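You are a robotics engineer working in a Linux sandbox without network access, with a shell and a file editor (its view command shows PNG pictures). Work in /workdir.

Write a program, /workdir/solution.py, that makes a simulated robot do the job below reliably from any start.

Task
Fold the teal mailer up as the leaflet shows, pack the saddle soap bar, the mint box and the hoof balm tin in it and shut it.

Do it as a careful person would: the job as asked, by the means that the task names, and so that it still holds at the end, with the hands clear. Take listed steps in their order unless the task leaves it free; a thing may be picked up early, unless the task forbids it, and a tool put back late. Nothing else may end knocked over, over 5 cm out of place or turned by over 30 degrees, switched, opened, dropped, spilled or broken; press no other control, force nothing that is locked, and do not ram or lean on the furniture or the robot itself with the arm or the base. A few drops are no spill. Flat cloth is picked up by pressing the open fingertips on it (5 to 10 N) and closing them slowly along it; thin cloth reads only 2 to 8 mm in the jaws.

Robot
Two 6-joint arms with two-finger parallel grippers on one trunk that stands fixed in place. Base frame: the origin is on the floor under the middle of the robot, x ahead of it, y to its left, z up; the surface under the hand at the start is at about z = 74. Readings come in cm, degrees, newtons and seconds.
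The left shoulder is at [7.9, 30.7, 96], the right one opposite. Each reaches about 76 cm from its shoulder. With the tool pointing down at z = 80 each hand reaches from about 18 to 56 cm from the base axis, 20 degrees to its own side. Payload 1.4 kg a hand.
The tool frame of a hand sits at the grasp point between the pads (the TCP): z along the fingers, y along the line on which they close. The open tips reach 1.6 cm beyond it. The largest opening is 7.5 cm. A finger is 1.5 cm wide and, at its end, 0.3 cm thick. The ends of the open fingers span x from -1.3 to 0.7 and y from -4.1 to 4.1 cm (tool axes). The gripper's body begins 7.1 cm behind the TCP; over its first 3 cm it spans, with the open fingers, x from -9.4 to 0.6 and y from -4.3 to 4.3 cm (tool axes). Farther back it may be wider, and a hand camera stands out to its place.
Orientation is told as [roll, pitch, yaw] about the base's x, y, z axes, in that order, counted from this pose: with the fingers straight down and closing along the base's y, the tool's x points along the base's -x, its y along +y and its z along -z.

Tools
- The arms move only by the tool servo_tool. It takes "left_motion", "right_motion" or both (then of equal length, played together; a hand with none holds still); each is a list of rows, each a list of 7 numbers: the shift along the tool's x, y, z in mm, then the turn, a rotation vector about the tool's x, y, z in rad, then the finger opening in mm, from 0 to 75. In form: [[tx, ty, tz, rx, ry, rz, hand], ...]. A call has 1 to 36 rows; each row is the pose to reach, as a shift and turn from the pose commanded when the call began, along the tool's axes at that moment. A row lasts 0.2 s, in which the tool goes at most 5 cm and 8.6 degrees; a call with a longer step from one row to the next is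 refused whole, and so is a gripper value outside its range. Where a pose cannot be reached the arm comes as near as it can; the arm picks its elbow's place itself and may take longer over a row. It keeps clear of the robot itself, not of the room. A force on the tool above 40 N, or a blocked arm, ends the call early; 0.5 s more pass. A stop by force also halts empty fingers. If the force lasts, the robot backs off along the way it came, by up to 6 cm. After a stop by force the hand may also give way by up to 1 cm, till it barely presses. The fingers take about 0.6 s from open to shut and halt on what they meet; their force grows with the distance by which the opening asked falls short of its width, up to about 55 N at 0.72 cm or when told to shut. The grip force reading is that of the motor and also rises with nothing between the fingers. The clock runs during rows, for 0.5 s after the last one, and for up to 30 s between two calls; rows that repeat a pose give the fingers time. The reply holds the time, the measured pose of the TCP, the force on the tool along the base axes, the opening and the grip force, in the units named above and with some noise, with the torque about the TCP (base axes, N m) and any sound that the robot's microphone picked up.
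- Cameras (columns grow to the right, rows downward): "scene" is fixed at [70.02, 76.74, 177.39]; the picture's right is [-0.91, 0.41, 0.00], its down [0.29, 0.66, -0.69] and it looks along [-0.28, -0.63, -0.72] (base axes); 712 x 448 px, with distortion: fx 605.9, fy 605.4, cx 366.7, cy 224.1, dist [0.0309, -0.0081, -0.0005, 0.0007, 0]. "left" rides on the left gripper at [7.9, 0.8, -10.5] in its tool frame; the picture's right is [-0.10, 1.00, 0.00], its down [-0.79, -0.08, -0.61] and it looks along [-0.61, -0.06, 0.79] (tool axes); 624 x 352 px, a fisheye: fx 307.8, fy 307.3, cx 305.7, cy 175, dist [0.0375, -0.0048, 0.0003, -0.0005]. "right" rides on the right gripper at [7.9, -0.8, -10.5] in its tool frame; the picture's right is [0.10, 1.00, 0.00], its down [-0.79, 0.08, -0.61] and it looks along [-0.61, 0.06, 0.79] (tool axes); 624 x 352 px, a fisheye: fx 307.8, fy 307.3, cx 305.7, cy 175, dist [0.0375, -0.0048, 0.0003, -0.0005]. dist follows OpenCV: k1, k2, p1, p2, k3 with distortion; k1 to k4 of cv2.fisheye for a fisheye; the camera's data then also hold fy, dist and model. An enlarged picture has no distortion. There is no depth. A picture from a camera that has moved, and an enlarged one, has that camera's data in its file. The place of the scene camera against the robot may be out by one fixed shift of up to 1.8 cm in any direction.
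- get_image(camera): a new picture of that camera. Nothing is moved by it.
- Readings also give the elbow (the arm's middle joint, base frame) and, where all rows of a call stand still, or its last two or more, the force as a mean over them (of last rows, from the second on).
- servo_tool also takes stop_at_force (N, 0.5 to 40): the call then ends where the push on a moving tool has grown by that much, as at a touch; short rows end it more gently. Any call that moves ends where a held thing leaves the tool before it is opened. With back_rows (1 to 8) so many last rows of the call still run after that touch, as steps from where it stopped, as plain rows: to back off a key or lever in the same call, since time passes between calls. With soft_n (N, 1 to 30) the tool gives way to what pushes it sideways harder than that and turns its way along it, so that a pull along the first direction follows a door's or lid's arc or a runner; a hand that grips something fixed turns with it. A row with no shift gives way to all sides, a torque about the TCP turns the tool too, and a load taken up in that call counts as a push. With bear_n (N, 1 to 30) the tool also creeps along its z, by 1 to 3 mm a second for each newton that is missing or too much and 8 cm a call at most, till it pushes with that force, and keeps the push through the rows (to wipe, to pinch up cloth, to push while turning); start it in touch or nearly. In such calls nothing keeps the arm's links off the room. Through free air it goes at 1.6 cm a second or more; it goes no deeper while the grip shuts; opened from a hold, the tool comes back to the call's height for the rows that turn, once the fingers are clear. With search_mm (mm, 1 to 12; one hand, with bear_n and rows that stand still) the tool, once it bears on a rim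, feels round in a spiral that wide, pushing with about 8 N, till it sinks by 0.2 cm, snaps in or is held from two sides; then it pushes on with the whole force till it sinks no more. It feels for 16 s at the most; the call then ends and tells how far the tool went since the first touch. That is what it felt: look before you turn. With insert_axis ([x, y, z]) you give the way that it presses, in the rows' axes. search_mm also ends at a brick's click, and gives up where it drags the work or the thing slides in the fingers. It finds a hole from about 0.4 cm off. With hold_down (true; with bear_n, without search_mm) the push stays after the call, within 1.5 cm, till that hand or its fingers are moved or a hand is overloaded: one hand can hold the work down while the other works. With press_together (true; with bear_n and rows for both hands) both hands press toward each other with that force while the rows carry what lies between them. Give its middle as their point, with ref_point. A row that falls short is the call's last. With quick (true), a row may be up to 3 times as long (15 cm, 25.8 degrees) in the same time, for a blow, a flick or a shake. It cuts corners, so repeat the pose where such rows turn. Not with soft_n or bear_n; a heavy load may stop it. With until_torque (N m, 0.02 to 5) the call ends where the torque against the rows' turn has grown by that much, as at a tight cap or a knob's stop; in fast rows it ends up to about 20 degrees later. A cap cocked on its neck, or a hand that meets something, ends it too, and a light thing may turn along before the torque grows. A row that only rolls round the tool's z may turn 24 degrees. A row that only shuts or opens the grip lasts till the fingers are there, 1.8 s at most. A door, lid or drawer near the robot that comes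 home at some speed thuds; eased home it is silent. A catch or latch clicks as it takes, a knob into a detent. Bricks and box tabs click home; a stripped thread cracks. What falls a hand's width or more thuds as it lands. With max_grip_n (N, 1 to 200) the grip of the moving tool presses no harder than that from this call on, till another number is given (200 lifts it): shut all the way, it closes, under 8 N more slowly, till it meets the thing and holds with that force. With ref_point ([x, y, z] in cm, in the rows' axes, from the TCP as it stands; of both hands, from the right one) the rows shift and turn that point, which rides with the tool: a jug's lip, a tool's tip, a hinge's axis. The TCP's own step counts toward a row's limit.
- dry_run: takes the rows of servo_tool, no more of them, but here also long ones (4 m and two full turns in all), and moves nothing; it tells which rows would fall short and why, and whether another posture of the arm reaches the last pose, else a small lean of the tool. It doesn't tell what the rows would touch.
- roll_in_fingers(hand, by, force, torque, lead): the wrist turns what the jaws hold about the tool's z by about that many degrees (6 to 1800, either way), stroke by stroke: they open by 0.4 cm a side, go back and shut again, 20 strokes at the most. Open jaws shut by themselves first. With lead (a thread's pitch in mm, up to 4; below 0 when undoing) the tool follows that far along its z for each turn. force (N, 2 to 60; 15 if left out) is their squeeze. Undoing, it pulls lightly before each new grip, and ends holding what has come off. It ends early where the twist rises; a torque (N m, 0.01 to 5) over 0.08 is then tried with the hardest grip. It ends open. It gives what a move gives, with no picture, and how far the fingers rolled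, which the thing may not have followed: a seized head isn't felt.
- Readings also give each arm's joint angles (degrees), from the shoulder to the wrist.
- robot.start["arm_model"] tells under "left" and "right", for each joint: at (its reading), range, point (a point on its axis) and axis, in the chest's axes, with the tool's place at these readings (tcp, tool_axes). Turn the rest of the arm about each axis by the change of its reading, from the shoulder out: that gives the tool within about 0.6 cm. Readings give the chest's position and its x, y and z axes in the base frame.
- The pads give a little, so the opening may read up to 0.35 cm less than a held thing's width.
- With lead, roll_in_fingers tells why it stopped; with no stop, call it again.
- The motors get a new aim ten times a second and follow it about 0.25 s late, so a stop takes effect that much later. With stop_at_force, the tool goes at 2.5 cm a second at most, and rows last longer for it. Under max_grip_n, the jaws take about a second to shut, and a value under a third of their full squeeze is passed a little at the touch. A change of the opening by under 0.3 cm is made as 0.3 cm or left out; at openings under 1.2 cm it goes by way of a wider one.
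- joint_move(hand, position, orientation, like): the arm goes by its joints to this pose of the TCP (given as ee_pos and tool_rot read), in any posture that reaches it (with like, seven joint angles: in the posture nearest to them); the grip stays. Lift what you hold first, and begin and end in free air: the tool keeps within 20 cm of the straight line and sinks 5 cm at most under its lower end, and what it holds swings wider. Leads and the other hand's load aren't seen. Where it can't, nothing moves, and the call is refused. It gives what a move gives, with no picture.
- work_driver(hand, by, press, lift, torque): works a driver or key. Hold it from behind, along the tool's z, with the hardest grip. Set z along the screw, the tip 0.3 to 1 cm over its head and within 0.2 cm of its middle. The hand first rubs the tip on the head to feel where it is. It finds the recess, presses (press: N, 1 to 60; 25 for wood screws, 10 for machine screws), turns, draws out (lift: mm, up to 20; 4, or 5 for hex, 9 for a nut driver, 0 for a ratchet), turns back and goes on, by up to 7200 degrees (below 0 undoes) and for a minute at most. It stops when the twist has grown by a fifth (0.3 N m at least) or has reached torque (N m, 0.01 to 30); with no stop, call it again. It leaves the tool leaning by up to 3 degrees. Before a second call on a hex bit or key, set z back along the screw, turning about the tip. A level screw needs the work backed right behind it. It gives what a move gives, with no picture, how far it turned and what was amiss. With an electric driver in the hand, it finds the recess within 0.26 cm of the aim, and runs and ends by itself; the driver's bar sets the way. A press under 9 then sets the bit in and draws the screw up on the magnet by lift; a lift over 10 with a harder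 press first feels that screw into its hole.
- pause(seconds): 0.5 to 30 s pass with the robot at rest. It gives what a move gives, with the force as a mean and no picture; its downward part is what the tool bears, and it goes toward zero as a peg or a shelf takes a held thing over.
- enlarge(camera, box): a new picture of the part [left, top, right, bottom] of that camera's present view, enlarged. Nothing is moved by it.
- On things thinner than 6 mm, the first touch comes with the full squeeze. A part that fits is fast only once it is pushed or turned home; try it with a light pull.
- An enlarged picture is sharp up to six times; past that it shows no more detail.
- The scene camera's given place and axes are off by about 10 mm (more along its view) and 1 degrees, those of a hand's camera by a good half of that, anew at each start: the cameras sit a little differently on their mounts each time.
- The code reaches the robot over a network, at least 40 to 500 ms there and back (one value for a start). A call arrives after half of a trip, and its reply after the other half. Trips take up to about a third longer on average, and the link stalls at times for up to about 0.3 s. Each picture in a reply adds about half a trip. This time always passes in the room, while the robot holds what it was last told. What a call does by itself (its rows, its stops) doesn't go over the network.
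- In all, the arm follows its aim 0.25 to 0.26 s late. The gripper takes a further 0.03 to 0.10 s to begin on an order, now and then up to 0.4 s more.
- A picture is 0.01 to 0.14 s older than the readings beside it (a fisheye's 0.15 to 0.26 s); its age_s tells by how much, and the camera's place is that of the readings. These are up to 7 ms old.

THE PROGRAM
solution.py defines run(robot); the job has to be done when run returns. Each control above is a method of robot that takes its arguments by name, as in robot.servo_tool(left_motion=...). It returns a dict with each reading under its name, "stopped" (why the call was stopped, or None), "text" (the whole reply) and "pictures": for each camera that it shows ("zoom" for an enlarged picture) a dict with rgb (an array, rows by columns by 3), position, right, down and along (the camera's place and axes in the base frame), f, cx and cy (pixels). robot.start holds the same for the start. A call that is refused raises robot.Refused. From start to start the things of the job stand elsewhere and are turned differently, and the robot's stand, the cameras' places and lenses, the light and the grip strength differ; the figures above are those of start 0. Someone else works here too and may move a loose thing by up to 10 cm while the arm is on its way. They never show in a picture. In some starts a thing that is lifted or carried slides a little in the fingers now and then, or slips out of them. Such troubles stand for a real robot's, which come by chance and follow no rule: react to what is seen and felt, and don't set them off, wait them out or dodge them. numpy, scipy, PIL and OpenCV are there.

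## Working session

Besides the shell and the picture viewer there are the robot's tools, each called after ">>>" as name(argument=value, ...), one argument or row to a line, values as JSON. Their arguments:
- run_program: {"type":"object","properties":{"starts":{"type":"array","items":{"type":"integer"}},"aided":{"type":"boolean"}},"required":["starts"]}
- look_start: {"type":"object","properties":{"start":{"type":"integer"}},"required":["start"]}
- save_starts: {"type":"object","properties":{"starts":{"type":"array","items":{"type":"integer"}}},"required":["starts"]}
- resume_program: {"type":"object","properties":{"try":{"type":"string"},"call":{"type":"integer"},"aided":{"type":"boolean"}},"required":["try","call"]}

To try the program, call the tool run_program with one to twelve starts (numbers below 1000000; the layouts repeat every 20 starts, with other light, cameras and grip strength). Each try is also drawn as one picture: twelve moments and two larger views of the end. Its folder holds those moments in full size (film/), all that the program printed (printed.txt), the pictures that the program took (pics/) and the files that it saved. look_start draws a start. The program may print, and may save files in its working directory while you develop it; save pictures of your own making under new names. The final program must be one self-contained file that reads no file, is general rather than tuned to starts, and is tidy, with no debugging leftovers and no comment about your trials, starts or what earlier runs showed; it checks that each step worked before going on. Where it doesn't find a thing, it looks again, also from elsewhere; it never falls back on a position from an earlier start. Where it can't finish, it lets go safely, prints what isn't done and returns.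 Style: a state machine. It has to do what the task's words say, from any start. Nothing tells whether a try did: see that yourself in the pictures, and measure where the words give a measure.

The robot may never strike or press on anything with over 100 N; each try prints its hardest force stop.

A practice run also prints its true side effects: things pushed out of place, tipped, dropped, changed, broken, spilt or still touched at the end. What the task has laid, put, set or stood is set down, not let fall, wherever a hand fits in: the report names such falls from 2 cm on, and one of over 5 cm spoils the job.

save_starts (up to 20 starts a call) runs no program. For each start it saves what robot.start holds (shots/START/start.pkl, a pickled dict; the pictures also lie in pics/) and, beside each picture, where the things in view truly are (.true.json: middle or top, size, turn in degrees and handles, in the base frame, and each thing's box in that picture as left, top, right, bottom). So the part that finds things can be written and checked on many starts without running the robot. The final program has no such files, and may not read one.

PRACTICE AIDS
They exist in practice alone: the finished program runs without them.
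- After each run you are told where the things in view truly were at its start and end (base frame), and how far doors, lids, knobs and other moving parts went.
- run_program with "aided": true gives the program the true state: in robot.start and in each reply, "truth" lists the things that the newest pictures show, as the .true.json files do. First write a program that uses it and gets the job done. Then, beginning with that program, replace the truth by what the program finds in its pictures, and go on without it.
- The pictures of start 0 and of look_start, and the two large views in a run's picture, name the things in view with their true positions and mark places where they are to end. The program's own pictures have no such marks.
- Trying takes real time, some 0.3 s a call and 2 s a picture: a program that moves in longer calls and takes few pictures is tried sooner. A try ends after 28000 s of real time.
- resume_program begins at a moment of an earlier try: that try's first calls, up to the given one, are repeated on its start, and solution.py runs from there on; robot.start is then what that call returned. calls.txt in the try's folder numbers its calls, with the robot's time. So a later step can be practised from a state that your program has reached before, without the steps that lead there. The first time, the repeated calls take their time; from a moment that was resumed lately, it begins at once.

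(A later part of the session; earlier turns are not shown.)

```bash
cd /workdir && cat src/d_moves.py
```

```text
# ---------------------------------------------------------------- strokes

NO_PUSH = np.zeros(3)
OUTER_PAD = vec(0, -3.75, 1.6)
CORNER = vec(0.7, 0, 1.6)
SQUARE = Mailer({'x': 38.5, 'y': 0, 'yaw': -90})
STRADDLE = tool(90, (-30, 0))
HELD_SLOPE = 80     # of the lid while a hand holds it
HALF_ROLLED = 55    # degrees of curl in a side wall
SET_TIME = 7        # s for which a crease is held bent, so that it springs back less


def swing(out, up, angle):
    """A flap's direction and its normal, once it is turned by angle from out toward up."""
    return cosd(angle) * out + sind(angle) * up, cosd(angle) * up - sind(angle) * out


def steps(first, last, step):
    return np.linspace(first, last, 1 + int(np.ceil(abs(last - first) / step)))


class Moves:
    """The strokes that fold the card. Their poses are told in the mailer's frame as for the right hand,
    by the place of the tool's point that does the work, and are mirrored for the left hand."""

    def __init__(self, rig, mailer):
        self.rig, self.mailer = rig, mailer

    def placed(self, hand, pose, mailer=None):
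        mailer, side = mailer or self.mailer, SIDE[hand]
        mirror, at = vec(side, 1, 1), pose.at * vec(1, side, 1)
        R = mailer.R @ (mirror[:, None] * pose.R * vec(1, side, 1))
        return Pose(mailer.world(mirror * pose.tip) - R @ (at - TIP), R, pose.gap, mailer.R @ (mirror * pose.push), at)

    def go(self, hand, *poses, **options):
        self.rig.move({hand: [self.placed(hand, pose) for pose in poses]}, **options)

    def where(self, hand):
        pose = self.rig.at(hand)
        return self.mailer.local(pose.tip + pose.R @ (self.rig.hands[hand].pose.at - TIP)) * vec(SIDE[hand], 1, 1)

    def shut(self, hand, force=200):
        """Shuts the jaws where they are and gives the width that they hold."""
        self.rig.move({hand: [self.rig.hands[hand].pose._replace(gap=0)]}, speed=4, rest=3, max_grip_n=force)
        return self.rig.at(hand).gap

    def pinch(self, hand, what):
        """Shuts the jaws on one layer of card, once the hand has got to where it was sent."""
        if np.linalg.norm(self.rig.at(hand).tip - self.rig.hands[hand].pose.tip) > 1.8 or not 0.05 < self.shut(hand) < 0.7:
            raise Setback(f'the {what} is not in the fingers')

    def hold(self, hand, x, y, force=22, above=5, lean=(-38, 0), brace=0.0):
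        """Presses the fingertips on card that lies flat; brace is the share that pushes toward the other hand."""
        def pose(z, push=0):
            return Pose(vec(x, y, z), tool(90, lean), 0, -push * vec(brace, 0, 1))

        self.go(hand, pose(above), pose(2))
        self.go(hand, pose(0.5), pose(0.5), pose(0.4, force), speed=0.5, rest=1)

    @staticmethod
    def astride_front(gap, away=0.0, height=3.0, push=0.0):
        return Pose(vec(4, -HALF_DEPTH - CARD, height) - away * STRADDLE[:, 2], STRADDLE, gap, -push * EZ)

    def clasp(self, hand, force=18, height=1.8, opening=5.5):
        """Pinches the front wall, which holds it upright and draws the mailer to the jaws' middle, and presses it down."""
        self.go(hand, self.astride_front(opening, 9, height))
        self.go(hand, self.astride_front(opening, 0, height), self.astride_front(2, 0, height), speed=1.2)
        self.pinch(hand, 'front wall')
        x, y, _ = self.mailer.world((self.where(hand) - self.astride_front(0).tip) * EY)
        self.mailer = self.mailer.but({'x': x, 'y': y})
        self.go(hand, self.astride_front(0, 0, height, force), rest=1)

    def tilt(self, hand, angle=5):
        """Rolls the clasped mailer toward this hand, so that its far side flap lifts; gives the pose before."""
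        before, turn = self.rig.hands[hand].pose, rot(self.mailer.R[:, 1], SIDE[hand] * angle)
        pivot = self.mailer.world(SIDE[hand] * HALF_WIDTH * EX)
        self.rig.move({hand: [before._replace(push=NO_PUSH), Pose(pivot + turn @ (before.tip - pivot), turn @ before.R)]},
                      turn=2, rest=1)
        return before

    def unclasp(self, hand, opening=5):
        pose = self.rig.hands[hand].pose._replace(push=NO_PUSH)
        free = pose._replace(gap=opening)
        self.rig.move({hand: [pose, free, free, free._replace(tip=free.tip - 9 * free.R[:, 2])]}, speed=1.5)

    def let_go(self, hand, rise=5):
        pose = self.rig.hands[hand].pose._replace(push=NO_PUSH)
        self.rig.move({hand: [pose, pose._replace(tip=pose.tip + rise * EZ)]})

    def drag(self, goal, spots):
        """Slides the mailer to goal under both hands' fingertips, each on the handiest of the spots on its side."""
        way = [self.mailer.toward(goal, part) for part in np.linspace(0, 1, 5)]

        def press(hand, spot, mailer, z=CARD, force=0, pull=NO_PUSH):
            R = self.placed(hand, Pose(EX, tool(80, (-24, 4))), SQUARE).R
            return Pose(mailer.world(vec(SIDE[hand] * spot[0], spot[1], z)), R, 0, pull - force * EZ)

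        def handiness(hand, spot):
            poses = [press(hand, spot, mailer) for mailer in way]
            return min(self.rig.hands[hand].ease(*poses), 25, *(2 * (-SIDE[hand] * pose.tip[1]) + 10 for pose in poses))

        chosen = {hand: max(spots, key=lambda spot: handiness(hand, spot)) for hand in HANDS}

        def run(*stages, **options):
            self.rig.move({hand: [press(hand, spot, *stage) for stage in stages] for hand, spot in chosen.items()},
                          **options)

        def pulled(hand, spot):
            pull = 3 * unit(press(hand, spot, way[-1]).tip - press(hand, spot, way[0]).tip)
            return [press(hand, spot, mailer, CARD, 5, pull) for mailer in way]

        def lags(mailer):
            return np.array([press(hand, spot, mailer).tip - self.rig.at(hand).tip for hand, spot in chosen.items()]) * vec(1, 1, 0)

        run((way[0], 14), (way[0], 5), (way[0], 2.5), speed=3)
        run((way[0], CARD), (way[0], CARD, 5), speed=0.6, rest=1)
        landing = lags(way[0])
        self.rig.move({hand: pulled(hand, spot) for hand, spot in chosen.items()}, speed=0.7, turn=2, rest=2)
        for _ in range(3):
            left = np.clip(lags(way[-1]) - landing, -1.2, 1.2)
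            if np.abs(left).max() > 0.35:
                self.rig.move({hand: [arm.pose._replace(tip=arm.pose.tip + lag)]
                               for (hand, arm), lag in zip(self.rig.hands.items(), left)}, speed=0.4, rest=2)
        self.mailer = way[-1]
        run((way[-1], CARD), (way[-1], 12), speed=2)

    def drag_by_wall(self, hand, goal):
        """Slides the mailer to goal by its front wall."""
        self.clasp(hand, force=2, height=3, opening=4)
        held = self.rig.hands[hand].pose
        tip, R = self.mailer.local(held.tip), self.mailer.R.T @ held.R
        way = [self.mailer.toward(goal, part) for part in np.linspace(0, 1, 5)]
        self.rig.move({hand: [held._replace(tip=mailer.world(tip), R=mailer.R @ R) for mailer in way]},
                      speed=0.7, turn=2, rest=2)
        self.mailer = way[-1]
        self.unclasp(hand)

    def scoop(self, hand, hinge, length, lean, peak, press=7):
        """Presses a pad against a flat flap's cut edge and carries that edge up along its arc."""
        def pose(place, push=NO_PUSH):
            return Pose(place, tool(0, lean), 3.5, push, TIP - 1.75 * EY)

        def arc(angle):
            push = -press * swing(EX, EZ, angle / 2)[0] + min(angle / 6, 1.5) * EZ
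            return pose(hinge + length * swing(EX, EZ, angle)[0], push)

        landing = hinge + (length + 0.7) * EX
        self.go(hand, pose(landing + 3 * EZ))
        self.go(hand, pose(landing + EZ), pose(landing + 0.2 * EZ), pose(landing + 0.2 * EZ, -3 * EZ),
                speed=0.6, rest=2)
        hinge = hinge + self.where(hand)[2] * EZ
        self.go(hand, pose(arc(0).tip, -2 * EX - 3 * EZ), pose(arc(0).tip, -press * EX - 3 * EZ), arc(0), speed=0.3)
        for angle in steps(16, peak + 26, 5):
            self.go(hand, arc(angle), speed=0.3, rest=1)
            out, _, up = self.where(hand) - hinge
            if up > length * sind(peak) or np.hypot(out, up) < length - 2:
                break
        self.go(hand, pose(arc(peak).tip), pose(landing + 0.7 * EX + up * EZ), speed=1)
        return np.hypot(out, up) > length - 2

    def scoop_wing(self, hand):
        return self.scoop(hand, vec(WING_HINGE, 17.2, 0), WING_END - WING_HINGE, (-10, 15), 24)

    @staticmethod
    def shovel(hinge, angle, push=0.0, x=6.8):
        """The lower pad under the lid, which is raised by angle about the crease at Y = hinge."""
        along, normal = swing(EY, EZ, angle)
        R = rot(EX, angle / 3) @ rot(EZ, -12) @ tool(0, (-70 - min(angle / 6, 5), 0))
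        return Pose(vec(x, hinge, 0.3) + (13.3 - hinge) * along, R, 7.5, push * normal, OUTER_PAD)

    def slide_under_lid(self, hand):
        start, end = self.shovel(0, 0, x=14.5), self.shovel(0, 0, x=6.5)
        self.go(hand, Pose(vec(18, 13, 6), tool(0, (-35, 15)), 7.5), start._replace(tip=start.tip + vec(1, 0, 4)))
        self.go(hand, start, start._replace(push=-EZ), speed=1, rest=1)
        self.go(hand, end._replace(push=-EZ - 2 * EX), speed=0.7, rest=1)

    def tip_base(self, hand):
        """With the front wall held down, raises all the rest and so breaks the front crease."""
        self.go(hand, *(self.shovel(-HALF_DEPTH, angle, min(angle / 4, 2)) for angle in steps(0, 56, 4)),
                speed=1.4, rest=2)
        self.go(hand, *(self.shovel(-HALF_DEPTH, angle) for angle in steps(56, 0, 7)), speed=2.4)

    def raise_back_wall(self, hand):
        self.go(hand, *(self.shovel(HALF_DEPTH, angle, min(angle / 2, 3.5)) for angle in steps(0, 74, 5)),
                speed=0.8, rest=2)
        self.go(hand, *(self.shovel(HALF_DEPTH, angle) for angle in steps(70, 25, 15)),
                self.shovel(HALF_DEPTH, 25, x=17), speed=1.8)

    def bend_back_wall(self, hand, press):
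        """Takes the raised lid in the jaws and carries it forward and down, upright as it is. That sets the
        back wall upright and leaves the lid leaning back, out of the way."""
        def pose(wall, lid, gap, push=NO_PUSH, away=0.0):
            R = rot(EX, max(lid, 70) - 90) @ tool(90, (-64, 0))
            foot, up = vec(6.8, HALF_DEPTH, CARD / 2), swing(EY, EZ, wall)[0]
            tip = foot + HEIGHT * up + 3.7 * swing(EY, EZ, lid)[0] + max(gap - CARD, 0) / 2 * R[:, 1] - away * R[:, 2]
            return Pose(foot + 4 * up, R, gap, push, TIP + R.T @ (foot + 4 * up - tip))

        def carry(wall, force):
            return pose(wall, 75, 0, force * swing(EY, EZ, wall + 15)[1])

        start = min(self.mailer['back'] + self.mailer['lid'] / 4, 76) - 16
        self.go(hand, self.shovel(HALF_DEPTH, start, x=17))
        self.go(hand, self.shovel(HALF_DEPTH, start), speed=1.5)
        self.go(hand, *(self.shovel(HALF_DEPTH, angle, 2.5) for angle in steps(start + 6, 76, 6)), speed=1, rest=1)
        self.go(hand, pose(82, 82, 7.5, -EY), pose(82, 82, 2, -EY), speed=1.2, rest=1)
        self.pinch(hand, 'lid')
        self.go(hand, *(carry(wall, 7) for wall in steps(95, 140, 7)), carry(148, press), speed=0.5, rest=1)
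        self.rig.wait(2 * SET_TIME)
        self.go(hand, *(carry(wall, 0) for wall in steps(145, 100, 15)), speed=1)
        self.go(hand, pose(100, 75, 1)._replace(gap=7.5), rest=1)
        self.go(hand, pose(100, 82, 1, away=9)._replace(gap=7.5), speed=2)

    def right_back_wall(self, hand):
        """Pushes the back wall upright again after the ears have tipped it out."""
        def pose(angle, push=0.0, behind=0.0, away=0.0):
            along, normal = swing(EY, EZ, angle)
            place = vec(7.2 + away, HALF_DEPTH + behind, CARD / 2) + 4 * along - 0.8 * normal
            return Pose(place, rot(EZ, -8) @ tool(0, (-70, 0)), 0, push * normal)

        start = self.mailer['back'] - 15
        self.go(hand, pose(start, 0, 0.7, 6.8), rest=2)
        self.go(hand, pose(start, 0, 0.7), speed=1.2, rest=1)
        self.go(hand, pose(85, 1), pose(99, 2), speed=0.8, rest=8)
        self.go(hand, pose(70), pose(70, 0, 0, 8.3), speed=1.5)

    def bend_front_wall(self, hand, press):
        """Takes the raised edge on the finger's side, then bends the wall over with the tip till it has set."""
        hinge, rest = vec(3, -HALF_DEPTH, CARD / 2), min(self.mailer['front'], 70)

        def pose(angle, push=5.2):
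            along, normal = swing(-EY, EZ, angle)
            if angle < 80:
                place, push = hinge + (FRONT_END - HALF_DEPTH) * along - vec(0, 0.65, 2), 0.6 * push * EY
            else:
                place = hinge + 4.6 * along - np.interp(angle, (100, 150), (0.5, 0.25)) * normal
                push = push * swing(-EY, EZ, angle - 10)[1]
            return Pose(np.maximum(place, vec(-99, -99, 0.7)), tool(90, (-38, 8)), 0, push)

        first, last = pose(rest, 0), pose(72, 0)
        self.go(hand, first._replace(tip=first.tip + vec(0, -1.2, 2.5)), speed=1.5)
        self.go(hand, first._replace(tip=first.tip - 1.2 * EY), speed=0.5, rest=1)
        self.go(hand, first, *map(pose, steps(rest, 140, 6)), speed=0.7, rest=2)
        self.go(hand, pose(149, press), speed=0.7)
        self.rig.wait(SET_TIME)
        self.go(hand, *(pose(angle, 0) for angle in steps(146, 72, 12)), last._replace(tip=last.tip + 6 * EZ),
                speed=1.2)

    def fold_ear(self, hand, wall):
        """Circles the ear's hinge with the fingertip, low down, where the push tips the wall least."""
        back = 1 if wall == 'back' else -1
        up, inward = swing(back * EY, EZ, self.mailer[wall])
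        hinge = vec(EAR_HINGE, back * HALF_DEPTH, CARD / 2) + 2.0 * up
        rest = min(self.mailer[f'{hand} {wall} ear'], 40)

        def pose(angle, push=0.0, away=0.0):
            along, normal = swing(EX, inward, angle)
            R = rot(EZ, -np.interp(angle, (40, 130), (0, 20 + 20 * back))) @ tool(0, (-61, 0))
            radius = np.interp(angle, (0, 40, 110, 150), (3.2, 2.4, 2.4, 3.1))
            return Pose(hinge + radius * along - 0.6 * normal - away * R[:, 2], R, 0, push * normal)

        behind = pose(rest - 35)
        behind = behind._replace(tip=behind.tip + (min(rest, 0) / 25 - 0.9 - 0.3 * back) * inward)
        self.go(hand, behind._replace(tip=behind.tip - 7 * behind.R[:, 2]))
        self.go(hand, behind, speed=1.5, rest=1)
        self.go(hand, *(pose(angle, np.interp(angle, (30, 110), (0.8, 1.7))) for angle in steps(rest - 10, 161 + 3 * back, 12)),
                speed=0.8)
        self.rig.wait(SET_TIME / 2)
        self.go(hand, *map(pose, steps(150, 65, 20)), pose(65, 0, 8), speed=1.5)

    @staticmethod
    def side_wall(outer, inner, reach):
        """The point on the inner wall's underside at reach from its hinge, and the way into the card there,
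        with the outer wall at the angle outer and the inner one at the angle inner to the table."""
        along, normal = swing(EX, EZ, inner)
        corner = (vec(HALF_WIDTH, 0, CARD / 2) + (TOP_HINGE - HALF_WIDTH) * swing(EX, EZ, outer)[0]
< truncated lines 278-282 >
...der the side flap while the other hand tilts the mailer, and stands it up."""
        def pose(outer, inner, push=0.0, away=0.0):
            place, normal = self.side_wall(outer, inner, 2.5)
            R = rot(EY, 68) @ tool(0, (0, 20))
            return Pose(np.maximum(place + vec(away, 0, 0), vec(-99, -99, 0.5)), R, 7.5, push * normal, OUTER_PAD)

        start = pose(0, 0, away=5)
        self.go(hand, start._replace(tip=start.tip + 4 * EZ))
        self.go(hand, start, speed=1.2)
        level = self.tilt(OTHER[hand])
        self.go(hand, pose(0, 0), speed=1, rest=1)
        self.rig.move({OTHER[hand]: [level._replace(push=NO_PUSH), level]})
        self.go(hand, *(pose(angle, 1.1 * angle, min(angle / 10, 1.2)) for angle in steps(5, 90, 8)), speed=1.1, rest=2)
        self.go(hand, pose(90, 120, 1.5), speed=1.1, rest=2)
        self.go(hand, pose(90, 100), pose(70, 80), pose(45, 55), pose(45, 55, away=7.5), speed=2)

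    def lift_side(self, hand):
        """Sets a side wall that is already half rolled upright, with the outer fingertip."""
        def pose(outer, push=0.0, away=0.0):
            along, normal = swing(EX, EZ, outer)
            R = rot(EY, np.interp(outer, (30, 90), (66, 45))) @ tool(0, (0, 20))
            return Pose(HALF_WIDTH * EX + 4.5 * along - CARD / 2 * normal - away * R[:, 2], R, 6, push * normal, TIP - 3 * EY)

        start = np.clip(self.mailer[f'{hand} outer'] - 20, 12, 65)
        self.go(hand, pose(start, 0, 6))
        self.go(hand, pose(start), speed=1.2, rest=1)
        self.go(hand, *(pose(outer, 1.2) for outer in steps(start + 8, 90, 8)), speed=0.8, rest=2)

    def roll_side(self, hand):
        """One fingertip leads the inner wall over and down while the other holds the outer wall up."""
        def pose(outer, inner, load=1.0, away=0.0):
            place = self.side_wall(outer, inner, np.interp(inner, (130, 170, 215, 240), (2.2, 1.5, 1.5, 2.3)))[0]
            lean = min((270 - inner) / 2, 60)
            gap = (HALF_WIDTH + CARD / 2 - place[0]) / cosd(lean) if inner >= 150 else 3.4
            push = vec(np.interp(inner, (85, 115, 150, 180), (-1.3, -3.3, -1.8, 0.7)), 0,
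                       np.interp(inner, (100, 120, 155, 225, 245), (0, -1.7, -5.5, -6, 0)))
            return Pose(place + away * EX, rot(EY, lean) @ tool(0, (0, 20)), gap, load * push, TIP + gap / 2 * EY)

        if self.curl(hand) > HALF_ROLLED:
            self.lift_side(hand)
            start = min(90 + self.curl(hand), 215)
            self.go(hand, pose(90, start, 0), speed=0.5, turn=4)
        else:
            self.raise_side(hand)
            start = 118
            self.go(hand, pose(48, 60, 0, 6), rest=1)
            self.go(hand, pose(48, 60, 0), pose(70, 85), pose(89, 110), speed=1.2, rest=2)
        self.go(hand, *(pose(90, inner) for inner in steps(start, 235, 8)), speed=0.6, turn=4, rest=1)
        if self.where(hand)[0] > EAR_HINGE - 0.6:
            raise Setback('the inner wall did not roll over')

    def curl(self, hand):
        """The angle by which a side's inner wall is turned against its outer wall."""
        return self.mailer[f'{hand} top'] + self.mailer[f'{hand} inner']

    def pinch_side(self, inner, lean, reach=4.6, squeeze=0.0, press=0.0):
        """The side wall between the fingers, with the inner fingertip low and the outer finger on its ridge."""
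        place, across = self.side_wall(90, inner, reach)[0], swing(EX, EZ, lean)[0]
        ridge = vec(HALF_WIDTH + CARD / 2, 0, HEIGHT + CARD / 2)
        gap = max((ridge - place) @ across, (ridge - place)[0] / cosd(lean))
        return Pose(place + gap / 2 * across, rot(EY, -lean) @ tool(0, (0, 20)), gap - squeeze, -press * EZ)

    def lock_side(self, hand, press=11, lean=16):
        """Lifts the inner wall's tab along the floor as the jaws close, then draws it down into its slot."""
        self.go(hand, self.pinch_side(238, -8, 3), self.pinch_side(240, 5, 4), self.pinch_side(243, lean),
                speed=0.6, turn=4, rest=1)
        self.go(hand, self.pinch_side(250, lean), *(self.pinch_side(inner, lean, squeeze=0.2, press=3) for inner in (258, 270)),
                speed=0.4, rest=2)
        self.go(hand, self.pinch_side(270, 0, squeeze=press / 55, press=press), turn=3, rest=4)

    def palm_side(self, hand):
        """With the side wall still between the fingers, leans the hand over and presses its palm on the ridge."""
        def pose(z, gap, push=0.0):
            return Pose(vec(EAR_HINGE, -3.8, HEIGHT + z), tool(0, (0, 45)), gap, -push * EZ, vec(0.6, 0, -7.1))

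        self.go(hand, self.pinch_side(250, -3, 3.5), pose(1.9, 1.7), speed=0.5, turn=4, rest=2)
        self.go(hand, pose(0.5, 1.5), pose(0.5, 1.5, 10), speed=0.5, rest=2)
        for push in (10, 17, 23):
            self.go(hand, pose(0.5, 0.8, push), speed=0.5, rest=5)
            if self.rig.clicked:
                break

    def seat_tab(self, hand):
        """Comes astride a rolled side wall anew and draws its tab along the floor till it is over the slot."""
        wide = self.pinch_side(270, 10, squeeze=-2.5)
        self.go(hand, wide._replace(tip=wide.tip - 9 * wide.R[:, 2]))
        self.go(hand, wide, speed=1.2, rest=1)
        self.go(hand, self.pinch_side(270, 10, squeeze=0.3), speed=0.4, rest=4)
        self.go(hand, self.pinch_side(270, 6, squeeze=0.3, press=11), turn=3, rest=4)
        self.unclasp(hand, 7.5)

    def press_ridge(self, hand):
        """Presses on a rolled side wall, harder step by step, till its tab clicks home."""
        def pose(z, push=0):
            return Pose(vec(8.6, 0, HEIGHT + z), tool(90, (4, 10)), 0, -push * EZ)

        self.go(hand, pose(5), rest=1)
        self.go(hand, pose(1), pose(0.3), speed=0.8)
        for push in (6, 12, 17, 22):
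            self.go(hand, pose(0.3, push), speed=0.8, rest=3)
            if self.rig.clicked or self.where(hand)[2] < HEIGHT - 1.2:
                break
        self.let_go(hand)

    def on_lid(self, x, reach, ahead=0.0):
        """The point at reach from the lid's hinge and so far ahead of its inner face."""
        up, inward = swing(EY, EZ, self.mailer['back'] + self.mailer['lid'])
        hinge = vec(x, HALF_DEPTH, CARD / 2) + HEIGHT * swing(EY, EZ, self.mailer['back'])[0]
        return hinge + reach * up + ahead * inward

    def lid_turn(self, more=0.0):
        """The turn from an upright lid to the lid as it leans."""
        return rot(EX, self.mailer['back'] + self.mailer['lid'] - 90 + more)

    def holding_lid(self, slope, gap=0.0, ahead=0.0, push=0.0, press=0.0, away=0.0):
        """The fingers astride the open lid's side, with the lid at that slope."""
        R = rot(EX, max(slope, HELD_SLOPE) - 90) @ tool(90, (-66, 0))
        along, normal = swing(EY, EZ, slope)
        return Pose(self.on_lid(6.6, 0) + 5.2 * along + ahead * normal - away * R[:, 2], R, gap, push * normal - press * along)

    def clasp_lid(self, hand):
        """Takes the open lid between the fingers from the side and holds it nearly upright."""
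        start = min(self.mailer['back'] + self.mailer['lid'], HELD_SLOPE)
        self.go(hand, self.holding_lid(start, 7.5, away=10))
        self.go(hand, self.holding_lid(start, 7.5), speed=1.5)
        self.go(hand, *(self.holding_lid(slope, 4, 1.8, 2.5) for slope in steps(start, HELD_SLOPE + 8, 8)),
                self.holding_lid(HELD_SLOPE, 2), speed=1)
        self.pinch(hand, 'lid')
        self.mailer = self.mailer.but({'lid': HELD_SLOPE - self.mailer['back']})

    def stand_lid(self, hand):
        """Presses the mailer down by the clasped lid and bends that past the upright, so that it stays standing."""
        self.go(hand, self.holding_lid(HELD_SLOPE, press=6), self.holding_lid(103, push=1, press=6), speed=0.6, turn=4, rest=8)
        self.go(hand, self.holding_lid(88, press=3), self.holding_lid(88), speed=0.8, turn=4)

    def circle(self, hand, pose, hinge, axis, angle, peak, force, most_steps=12):
        """Leads a flap round its hinge along pose(angle, push). Each step starts from where the flap is felt
        to be, and the push grows where it lags."""
        for _ in range(most_steps):
            goal = min(angle + 30, peak + 4)
            self.go(hand, pose((angle + goal) / 2, force), pose(goal, force), speed=1.2, turn=6, rest=1)
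            wanted, found = (np.cross(axis, place - hinge) for place in (pose(goal, force).tip, self.where(hand)))
            lag = np.degrees(np.arctan2(np.cross(found, wanted) @ axis, found @ wanted))
            angle, force = goal - lag, np.clip(force + 0.13 * lag, 1, 13)
            if angle > peak - 5:
                break

    def at_tuck(self, angle, push=0.0, off=0.0, away=0.0, way=1):
        """The jaws astride the tuck flap, with the rear finger on it (way 1) or the front finger under it (way -1).
        The other hand holds the lid, which still gives a little."""
        slope = self.mailer['back'] + self.mailer['lid'] + angle
        along, normal = swing(EY, EZ, slope)
        R, inward = rot(EX, np.clip(slope, 85, 158) - 90) @ tool(90, (-45, 0)), way * normal
        place = self.on_lid(0.5, LID_LENGTH) + 3.5 * along - (off + CARD / 2) * inward + 0.16 * push * inward[1] * EY
        return Pose(place - away * R[:, 2], R, 4.5, push * inward, CORNER - 2.25 * way * EY)

    def fold_tuck(self, hand, peak):
        """The rear finger's pad leads the tuck flap over, then its tip bends it on and down."""
        pose, rest = self.at_tuck, min(self.mailer['tuck'], 70)
        self.go(hand, pose(rest, 0, 2.1, 7))
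        self.go(hand, pose(rest, 0, 2.1), speed=1.5, rest=1)
        self.go(hand, pose(rest), *(pose(angle, 5) for angle in steps(rest + 12, 85, 10)), speed=0.5, turn=4)
        self.circle(hand, pose, self.on_lid(0.5, LID_LENGTH), EX, 85, peak, 5, most_steps=2)
        self.rig.wait(SET_TIME)
        self.go(hand, *map(pose, steps(peak - 10, 82, 15)), pose(82, 0, 1.5), pose(82, 0, 1.5, 7), speed=1.5)

    def unbend_tuck(self, hand):
        """Lifts a tuck flap that is bent too far: it has to bear on the front wall to keep the lid shut."""
        pose, rest = partial(self.at_tuck, way=-1), self.mailer['tuck']
        self.go(hand, pose(rest, 0, 2.1, 7))
        self.go(hand, pose(rest, 0, 2.1), speed=1.5, rest=1)
        self.go(hand, pose(rest), *(pose(angle, 0.5) for angle in steps(rest - 12, 40, 10)), speed=0.5, turn=4, rest=2)
        self.rig.wait(SET_TIME / 2)
        self.go(hand, *map(pose, steps(50, 78, 15)), pose(78, 0, 2.1), pose(78, 0, 2.1, 7), speed=1.5)

    def fold_wing(self, hand, peak, give, follow=0.0):
        """Circles the wing's hinge with the fingertip. The lid follows forward by so much at first,
        and gives way backward at the end."""
        turn, rest = self.lid_turn(), min(self.mailer[f'{hand} wing'], 50)

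        def pose(angle, push=0.0, away=0.0):
            along, normal = swing(EX, -turn[:, 1], angle)
            R = rot(turn[:, 2], -np.interp(angle, (40, 130), (8, 42))) @ tool(0, (-72, 0))
            hinge = self.on_lid(WING_HINGE, 5.2, np.interp(angle, (rest - 10, rest + 15, 110, 160), (0, follow, follow, -give)))
            place = hinge + np.interp(angle, (45, 80, 105, 135), (4, 3.4, 3.4, 4)) * along - 0.15 * normal
            return Pose(place - away * R[:, 2], R, 0, push * normal, CORNER)

        self.go(hand, pose(rest - 30, away=7))
        self.go(hand, pose(rest - 30), speed=1.5, rest=1)
        self.circle(hand, pose, self.on_lid(WING_HINGE, 5.2, follow), -turn[:, 2], rest - 5, peak, 2.2)
        self.rig.wait(SET_TIME / 2)
        self.go(hand, *map(pose, steps(peak - 10, 65, 20)), pose(65, 0, 8), speed=1.5)

    def ease_wing(self, hand):
        """Closes the jaws loosely round a wing that leans in, and so sets it square: else it would land on the goods."""
        def pose(x, gap, away=0.0):
            R = tool(0, (0, 66))
            return Pose(self.on_lid(x, 5, 3.8) - away * R[:, 2], R, gap)

        self.go(hand, Pose(vec(14, -6, 16), tool(20, (-10, 45)), 4.5), pose(7.5, 4.5, 5))
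        self.go(hand, pose(7.5, 4.5), speed=1.2, rest=1)
        self.go(hand, pose(WING_HINGE + 0.3, 0.9), speed=0.3, rest=3)
        self.go(hand, pose(WING_HINGE + 0.1, 3.5), speed=0.6, rest=1)
        self.go(hand, pose(WING_HINGE + 0.1, 3.5, 5), Pose(vec(14, -6, 16), tool(20, (-10, 45)), 4.5), speed=2)

    @staticmethod
    def on_closing_lid(opening, back_from_edge=0.0):
        """A point on the lid's middle line, with the lid at that angle above the rim."""
        return vec(0.5, HALF_DEPTH, HEIGHT + CARD / 2) + (LID_LENGTH - back_from_edge) * swing(-EY, EZ, opening)[0]

    def opening(self):
        """The lid's angle above the rim."""
        return 180 - self.mailer['back'] - self.mailer['lid']

    def take_lid(self, hand):
        """One fingertip levels the tuck flap, bends it well in with a push toward the lid's hinge,
        and draws the lid over; then the jaws pinch the two."""
        def pose(opening, tuck, gap, push=NO_PUSH, off=0.0):
            opening = min(opening, self.opening())
            along, normal = swing(EY, EZ, 180 - opening + tuck)
            place = self.on_closing_lid(opening) + 3.4 * along - (0.15 + off) * normal
            R = rot(EX, np.interp(opening, (35, 60, 70, 100), (25, 0, 0, 8))) @ tool(90, (-35, 0))
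            return Pose(place, R, gap, push, CORNER + gap / 2 * EY)

        rest, push = self.mailer['tuck'], vec(0, 1, -4.2)
        self.go(hand, pose(180, rest, 6, off=3))
        self.go(hand, pose(180, rest, 6, off=0.8), speed=0.8, rest=1)
        self.go(hand, pose(rest + 18, rest + 12, 6, 0.3 * push), pose(96, 110, 5.5, push), speed=0.4, rest=1)
        self.go(hand, pose(80, 120, 4.8, push), pose(70, 124, 3.7, push), speed=0.4, rest=1)
        self.go(hand, pose(63, 134, 2.8, -4.5 * EZ), speed=0.3, rest=2)

    def pressing_lid(self, opening, force, lean=-8, gap=5):
        """The rear finger on the lid."""
        place = self.on_closing_lid(opening, 3.3) + 0.15 * EZ
        return Pose(place, rot(EX, lean) @ tool(90, (-35, 0)), gap, -force * EZ, CORNER - gap / 2 * EY)

    def lower_lid(self, hand):
        """Carries the pinched tuck flap in behind the front wall, and leaves the lid under the rear finger."""
        def pinch(opening):
            R = rot(EX, 65 - opening) @ tool(90, (-35, 0))
            place = self.on_closing_lid(opening) + 3.15 * swing(EY, EZ, -opening - 23)[0]
            return Pose(place, R, 2.8, -4.5 * EZ, CORNER)

        self.go(hand, *map(pinch, steps(min(self.opening(), 60), 24, 6)), speed=0.4, turn=2.5, rest=1)
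        self.go(hand, self.pressing_lid(23, 4, 36, 3.4), self.pressing_lid(21, 4, 15, 4.5), self.pressing_lid(17, 4),
                speed=0.5, turn=4)

    def press_lid(self, hand, force):
        self.go(hand, self.pressing_lid(8, 5), self.pressing_lid(0, 8), self.pressing_lid(0, force), speed=0.4)
        self.rig.wait(SET_TIME)
        self.let_go(hand)
```

```bash
cd /workdir && sed -n 272,286p src/d_moves.py; sed -n 1,330p src/f_job.py
```

```text
    @staticmethod
    def side_wall(outer, inner, reach):
        """The point on the inner wall's underside at reach from its hinge, and the way into the card there,
        with the outer wall at the angle outer and the inner one at the angle inner to the table."""
        along, normal = swing(EX, EZ, inner)
        corner = (vec(HALF_WIDTH, 0, CARD / 2) + (TOP_HINGE - HALF_WIDTH) * swing(EX, EZ, outer)[0]
                  + (INNER_HINGE - TOP_HINGE) * swing(EX, EZ, max(0.72 * outer + 0.28 * inner, min(inner - 50, 180)))[0])
        return corner + reach * along - CARD / 2 * normal, normal

    def raise_side(self, hand):
        """Slides the lower finger under the side flap while the other hand tilts the mailer, and stands it up."""
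        def pose(outer, inner, push=0.0, away=0.0):
            place, normal = self.side_wall(outer, inner, 2.5)
            R = rot(EY, 68) @ tool(0, (0, 20))
            return Pose(np.maximum(place + vec(away, 0, 0), vec(-99, -99, 0.5)), R, 7.5, push * normal, OUTER_PAD)


# ---------------------------------------------------------------- the job

LOOK = Pose(vec(14, -4, 17), tool(55, (-28, 18)), 7.5)
ASIDE = Pose(vec(25, -4, 16), tool(35, (-20, 10)), 7.5)
SURVEY = [Pose(vec(*tip), tool(yaw, lean), 7.5) for tip, yaw, lean in (
    ((22, -9, 22), 0, (0, 0)), ((30, -4, 21), -65, (8, 8)), ((24, 3, 20), -10, (0, 14)),
    ((17, -5, 21), 70, (-8, 0)), ((15, -6, 15), 30, (-25, 0)))]
CLOSE_VIEWS = [Pose(vec(*tip), tool(yaw, lean), 7.5) for tip, yaw, lean in (
    ((16, 0, 7), 20, (10, 0)), ((8, -9, 8), 0, (0, 28)), ((3, -2, 8), -45, (0, 5)), ((6, 5, 10), 0, (0, 22)),
    ((5, 0, 8), 0, (-30, 0)), ((6, -5, 9), 45, (-18, 18)), ((8, 0, 8), 80, (-40, 0)), ((10, 3, 10), 60, (0, 0)))]

# Outlines on one side of the mailer: what has to lie on the table, and what the card and the hands take up
# in front of the leaflet.
FOOTING = [(10, -6), (10, 6), (2, -9.5)]
FLAT_OUTLINE = [(0, 28), (7, 27.6), (14, 19.5), (19, 14)]
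LEAD_OUTLINE = [(25, 21), (32, 18), (35, 13)]
WORK_OUTLINE = [(0, 20), (12, 21), (25, 21), (35, 17), (41, 3)]

# Boxes (middle X, Y, half width, half depth) that the card sweeps, or in which the fingers pass low over the table.
BLANK_ZONES = [(0, 0, 22.6, 5.4), (0, 4.8, 13.7, 16.3), (0, 24, 7.8, 3.2)]
SHOVEL_ZONE = (18, 14.5, 5.5, 7.5)
WORK_ZONES = [(0, 0.5, 31, 6.5), (0, 15, 14.5, 28.5)]

SHUT = {'lid': 90, 'tuck': 90, 'left wing': 90, 'right wing': 90}
EAR_IN = 91
TRIES, MORE_TRIES = 4, {'shift': 12, 'look': 12, 'wing': 7, 'back_upright': 8}
LEAST_AGREEMENT = 0.55


def describe(state):
    return ' '.join(state).replace('_', ' ')


def outline(mailer, points, sides=(-1, 1)):
    return mailer.world([(side * x, y, 0) for side in sides for x, y in points])


class Plan:
    """The place for the first creases, which need the most room, the place for all the rest,
    and the hand that leads the first creases."""

    def __init__(self, ground):
        self.ground = ground
        grid = [SQUARE.but({'x': x, 'y': y, 'yaw': yaw})
                for x in np.arange(29.5, 42) for y in np.arange(-8, 9, 2) for yaw in (-95, -90, -85)]
        self.first, self.lead = min(((mailer, hand) for hand in ('right', 'left') for mailer in grid), key=self.flat_cost)
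        self.work = min(grid, key=lambda mailer: self.cost(mailer, outline(mailer, WORK_OUTLINE), 1.2))

    def cost(self, mailer, reach, x_spread):
        lack = (np.maximum(-on_map(self.ground.room, reach), 0).max()
                + np.maximum(0.5 - on_map(self.ground.table, outline(mailer, FOOTING)), 0).max())
        return (4 * lack + ((mailer['x'] - SQUARE['x']) / x_spread) ** 2
                + (mailer['y'] / 5) ** 2 + ((mailer['yaw'] + 90) / 4) ** 2)

    def flat_cost(self, choice):
        mailer, hand = choice
        reach = np.vstack([outline(mailer, FLAT_OUTLINE), outline(mailer, LEAD_OUTLINE, [SIDE[hand]])])
        return self.cost(mailer, reach, 6)

    def clearance(self, points, blank):
        """How far points lie from where the card and the fingers have yet to pass; blank is the mailer while flat."""
        zones = [(self.work, zone) for zone in WORK_ZONES]
        if blank:
            zones.append((self.first, vec(SIDE[self.lead], 1, 1, 1) * SHOVEL_ZONE))
            zones += [(blank.toward(self.first, part), zone) for part in (0.25, 0.5, 0.75, 1) for zone in BLANK_ZONES]
        beyond = np.array([np.abs(mailer.local(points)[..., :2] - zone[:2]) - zone[2:] for mailer, zone in zones])
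        return (np.linalg.norm(np.maximum(beyond, 0), axis=-1) + np.minimum(beyond.max(-1), 0)).min(0)

    def parking_place(self, item, spot, others, blank, farthest):
        """The nearest place for this thing that is out of the way, handy and clear of the others."""
        hand, points = hand_for(spot.centre), MAP_POINTS.reshape(-1, 3)
        reach = np.linalg.norm((points - arm_base(SIDE[hand]))[:, :2], axis=1)
        handy = (reach > 28) & (reach < farthest) & (SIDE[hand] * points[:, 1] < -10) & (points[:, 0] > 26)
        points, reach = points[handy], reach[handy]
        covered = footprint(item, points, bearing(hand, points))
        clear, inside = self.clearance(covered, blank).min(-1), on_map(self.ground.table, covered).min(-1)
        lacks = [(2 - clear) / 2, 5 * (1.2 - clear), (4 - inside) / 4, 5 * (0.5 - inside), 32 - reach, 30 - points[:, 0]]
        for other, (centre, heading, _) in others.items():
            apart = beside_item(other, vec(*centre[:2], heading)[None], covered.reshape(1, -1, 3)[..., :2])
            apart = apart.reshape(len(points), -1).min(-1)
            lacks += [(4 - apart) / 2, 10 * (2.2 - apart)]
        cost = 10 * np.maximum(lacks, 0).sum(0) + np.linalg.norm(points - spot.centre, axis=1) + np.abs(reach - 40) / 2
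        return points[cost.argmin()]


class Job(Moves):
    """A state machine: after each step it looks, and the next state follows from what it then finds undone."""

    def __init__(self, robot):
        super().__init__(Rig(robot), None)
        self.carrier = Carrier(self.rig)
        self.sessions, self.calibrated, self.lost = [], False, False
        self.ground = self.plan = self.lead = self.tin_hand = None
        self.spots, self.packed, self.locked = {}, set(), set()
        self.tries = Counter()

    def run(self):
        while state := self.next_state():
            self.tries[state] += 1
            if self.tries[state] > MORE_TRIES.get(state[0], TRIES):
                print(f'Not done: the step "{describe(state)}" and what follows it.')
                return
            self.attempt(state)
        print('The mailer is folded, packed and shut.')

    def attempt(self, state):
        print(describe(state))
        try:
            getattr(self, state[0])(*state[1:])
        except (Setback, self.rig.robot.Refused) as setback:
            print('  setback:', setback)
            self.recover()

    def next_state(self):
        mailer = self.mailer
        if mailer is None:
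            return ('survey',)
        if self.lost:
            return ('look',)
        ears = {hand: min(mailer[f'{hand} front ear'], mailer[f'{hand} back ear']) for hand in HANDS}
        begun, flat = max(ears.values()) > 40, self.flat()
        if len(self.packed) == len(ITEMS) and self.opening() < 60:
            return None if self.opening() < 4 else ('press',) if self.opening() < 31 else ('close',)
        for item in ITEMS:
            if not self.locked and self.tries['park', item.name] < TRIES and self.in_the_way(item):
                return 'park', item.name
        if not mailer.near(self.plan.first if flat else self.plan.work, 2.2, 4.5):
            return ('shift',)
        if not self.calibrated:
            return ('calibrate',)
        if flat:
            return ('crease',)
        if not begun and mailer['front'] < 60 and mailer['back'] < 88.5 - 3 * self.tries['back_wall',]:
            return ('back_wall',)
        if not begun and mailer['front'] < 80 - 4 * self.tries['front_wall',]:
            return ('front_wall',)
        if begun and not self.rolled(self.lead) and mailer['back'] < 84 - 2 * self.tries['back_upright',]:
            return ('back_upright',)
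        for hand in (OTHER[self.lead], self.lead):
            if ears[hand] < EAR_IN - 2 * self.tries['ears', hand] and self.open_side(hand):
                return 'ears', hand
        for hand in (self.lead, OTHER[self.lead]):
            if not self.rolled(hand):
                return 'side', hand
            if hand not in self.locked and self.tries['lock', hand] < 3:
                return 'lock', hand
        for item in ITEMS:
            if item.name not in self.packed:
                return 'pack', item.name
        if not 71 - 3 * self.tries['tuck',] < mailer['tuck'] < 86 and min(mailer[f'{hand} wing'] for hand in HANDS) < 40:
            return ('tuck',)
        for hand in HANDS:
            if mailer[f'{hand} wing'] < 87 - self.tries['wing', hand] / 3:
                return 'wing', hand
        for hand in HANDS:
            if mailer[f'{hand} wing'] > 95 + 1.5 * self.tries['square_wing', hand]:
                return 'square_wing', hand
        return ('close',)

    def rolled(self, hand):
        return self.mailer[f'{hand} outer'] > 80 and self.curl(hand) > 150

    def open_side(self, hand):
        return self.mailer[f'{hand} outer'] < 70 and self.curl(hand) < HALF_ROLLED

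    def flat(self):
        """The mailer, as long as its front and back creases are not broken."""
        if min(self.mailer['back'] - 22, self.mailer['front'] - 7) < 0:
            return self.mailer

    def in_the_way(self, item):
        spot = self.spots.get(item)
        return not spot or self.plan.clearance(footprint(item, spot.centre, spot.heading), self.flat()).min() < 0.5

    def at_work_place(self):
        return self.mailer.near(self.plan.work, 5, 20)

    # ------------------------------------------------------------ looking

    def others(self, item):
        return {other: spot for other, spot in self.spots.items() if other != item}

    def around(self, item=None):
        return Surroundings(self.rig.hands, self.mailer, self.others(item), self.ground)

    def both(self, pose, mailer=None, **options):
        goals = {hand: self.placed(hand, pose, mailer or self.stand()) for hand in HANDS}
        self.rig.move({hand: self.around().route(hand, goal) if self.ground else self.rig.hands[hand].sweep(goal)
                       for hand, goal in goals.items()}, speed=3.5, turn=7, **options)

    def stand(self):
        """The frame for looking and waiting: the mailer's, as far as that is safe for the hands."""
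        return SQUARE.but({'x': np.clip(self.mailer['x'], 34, 41), 'y': np.clip(self.mailer['y'], -8, 8)})

    def look(self, expected=None):
        """Finds the mailer anew, starting from the creases' expected angles; if need be, from elsewhere too."""
        self.mailer, self.lost, views = self.mailer.but(expected or {}), True, []
        self.locked.update(hand for hand in HANDS if self.rig.clicked and self.rolled(hand))
        self.rig.clicked = False
        loose_side = any(self.curl(hand) > HALF_ROLLED for hand in set(HANDS) - self.locked)
        for poses in ([SURVEY[0]] * loose_side + [LOOK], [SURVEY[2 * loose_side]], [SURVEY[3]]):
            for pose in poses:
                self.both(pose, rest=5)
                views += [self.rig.view(hand) for hand in HANDS]
            mailer, agreement = self.measure(views, self.mailer)
            if agreement < LEAST_AGREEMENT:
                mailer, agreement = self.measure(views, search_near(views, self.mailer))
            if agreement >= LEAST_AGREEMENT:
                self.mailer, self.lost = mailer, False
                return
        raise Setback('the mailer is not to be made out')

    def measure(self, views, expected):
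        fixed = [name for hand in self.locked for name in side_creases(hand)]
        return estimate(views, expected, [name for name in CREASES if name not in fixed])

    def check_in_place(self, hand):
        """Makes sure, with this hand's camera, that the mailer still stands where it was last seen."""
        mailer, agreement = self.measure([self.rig.view(hand)], self.mailer)
        if agreement < LEAST_AGREEMENT - 0.2 or not mailer.near(self.mailer, 1.8, 8):
            raise Setback('the mailer has moved')

    def in_box(self, points):
        return np.all(np.abs(self.mailer.local(points)[..., :2]) < (8, 4.6), -1)

    def find(self, item, views, boxed=False):
        if boxed:
            return find_item(item, views, self.in_box, CARD)
        return find_item(item, views, lambda points: on_map(self.ground.table, points) > 0)

    def fit_arms(self, blank, views):
        """Adds these views of the flat blank to the arms' calibration; gives the blank's true place."""
        sessions = self.sessions + [(blank, [view for view in views if fit_camera(view, blank) > 50])]
        for _ in range(2):
            if min(sum(view.hand == hand for view in sessions[-1][1]) for hand in HANDS) < 2:
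                raise Setback('too few pictures show the blank')
            blanks, misfits = calibrate(self.rig.hands, sessions)
            good = iter(misfits < 3)
            sessions = [(blank, [view for view in views if next(good)]) for blank, (_, views) in zip(blanks, sessions)]
            if misfits.max() < 3:
                break
        self.sessions = sessions
        self.rig.wait()
        for view in views:
            arm = self.rig.hands[view.hand]
            view.eye, view.axes = arm.camera(view.q + arm.deviation(view.q, view.lead))
        for arm in self.rig.hands.values():
            arm.recalibrated(self.rig.reply)
        return blanks[-1]

    def survey(self):
        views = []
        for pose in SURVEY:
            self.both(pose, SQUARE, rest=5)
            views += [self.rig.view(hand) for hand in HANDS]
        blank = search_blank(views)
        if blank is None:
            raise Setback('no flat mailer is in sight')
        self.mailer = self.fit_arms(blank, views)
        self.ground = Ground(views, self.mailer)
        self.plan = Plan(self.ground)
        self.lead = self.plan.lead
        self.spots = {item: spot for item in ITEMS if (spot := self.find(item, views))}

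    def calibrate(self):
        views, stand = [], self.stand().but({'x': max(self.mailer['x'], 36)})
        self.both(ASIDE)
        for hand, arm in self.rig.hands.items():
            for pose in [self.placed(hand, pose, stand) for pose in CLOSE_VIEWS] + [self.placed(hand, LOOK, self.stand())]:
                if arm.ease(pose) > 0:
                    self.rig.move({hand: [pose]}, speed=3, turn=6, rest=5)
                    views.append(self.rig.view(hand))
            self.go(hand, ASIDE, speed=3.5)
        self.mailer = self.fit_arms(self.mailer, views)
        self.calibrated = True
        self.look()

    def recover(self):
        """Lets go and backs out the way that the fingers came; the mailer has then to be found anew."""
        self.lost = self.mailer is not None
        for _ in range(3):
            try:
                return self.back_out()
            except (Setback, self.rig.robot.Refused) as setback:
                print('  setback in backing out:', setback)

    def back_out(self):
        rig, paths = self.rig, {}
        if rig.adrift:
            rig.regain()
        if rig.laden:
            self.carrier.put_aside(rig.laden)
        for hand, arm in rig.hands.items():
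            held = rig.at(hand).gap
            free = Pose(arm.pose.tip, arm.pose.R, min(held + 2, 7.5) if held > 0.1 else 0)
            away = [free._replace(tip=free.tip - back * free.R[:, 2] + rise * EZ) for back, rise in ((8, 1), (5, 1), (0, 5))]
            low = free.tip[2] < TABLE + 18
            paths[hand] = [free._replace(gap=arm.pose.gap), free, free, max(away, key=lambda pose: min(arm.ease(pose), 0)) if low else free]
        rig.move(paths, speed=1.5)

    # ------------------------------------------------------------ folding

    def shift(self, goal=None):
        mailer, goal = self.mailer, goal or (self.plan.first if self.flat() else self.plan.work)
        if mailer['front'] > 60:
            free = [hand for hand in (self.lead, OTHER[self.lead]) if mailer[f'{hand} outer'] < 25 or self.rolled(hand)]
            hand = max(free or HANDS, key=lambda hand: min(12, self.rig.hands[hand].ease(
                *(self.placed(hand, self.astride_front(4, away), place) for place in (mailer, goal) for away in (0, 9)))))
            self.rig.move({OTHER[hand]: [self.placed(OTHER[hand], ASIDE, self.stand())]})
            self.drag_by_wall(hand, goal)
        else:
            self.drag(goal, [(12.5, 0), (19, 0)] + ([(11, 8), (10.5, 17)] if mailer['back'] < 12 else []))
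        self.look()

    def crease(self):
        """Breaks the front and the back crease, from under the lid."""
        lead, other = self.lead, OTHER[self.lead]
        cramped = np.clip((34.5 - self.mailer['x']) / 5, 0, 1)
        self.go(lead, Pose(vec(20, 10, 12), tool(10, (-15, 12)), 3.5))
        self.hold(other, 7, 15.5, 21, 3 + 12 * sind(self.mailer['back']), (-33, 8), 0.2)
        if self.mailer[f'{lead} wing'] < 8:
            self.scoop_wing(lead)
        self.slide_under_lid(lead)
        if self.where(lead)[0] > 7.8:
            raise Setback('the finger did not get under the lid')
        self.let_go(other, 3)
        self.hold(other, 2, -7.4, 22, 2.5, (-30 + 12 * cramped, -12 * cramped))
        self.tip_base(lead)
```

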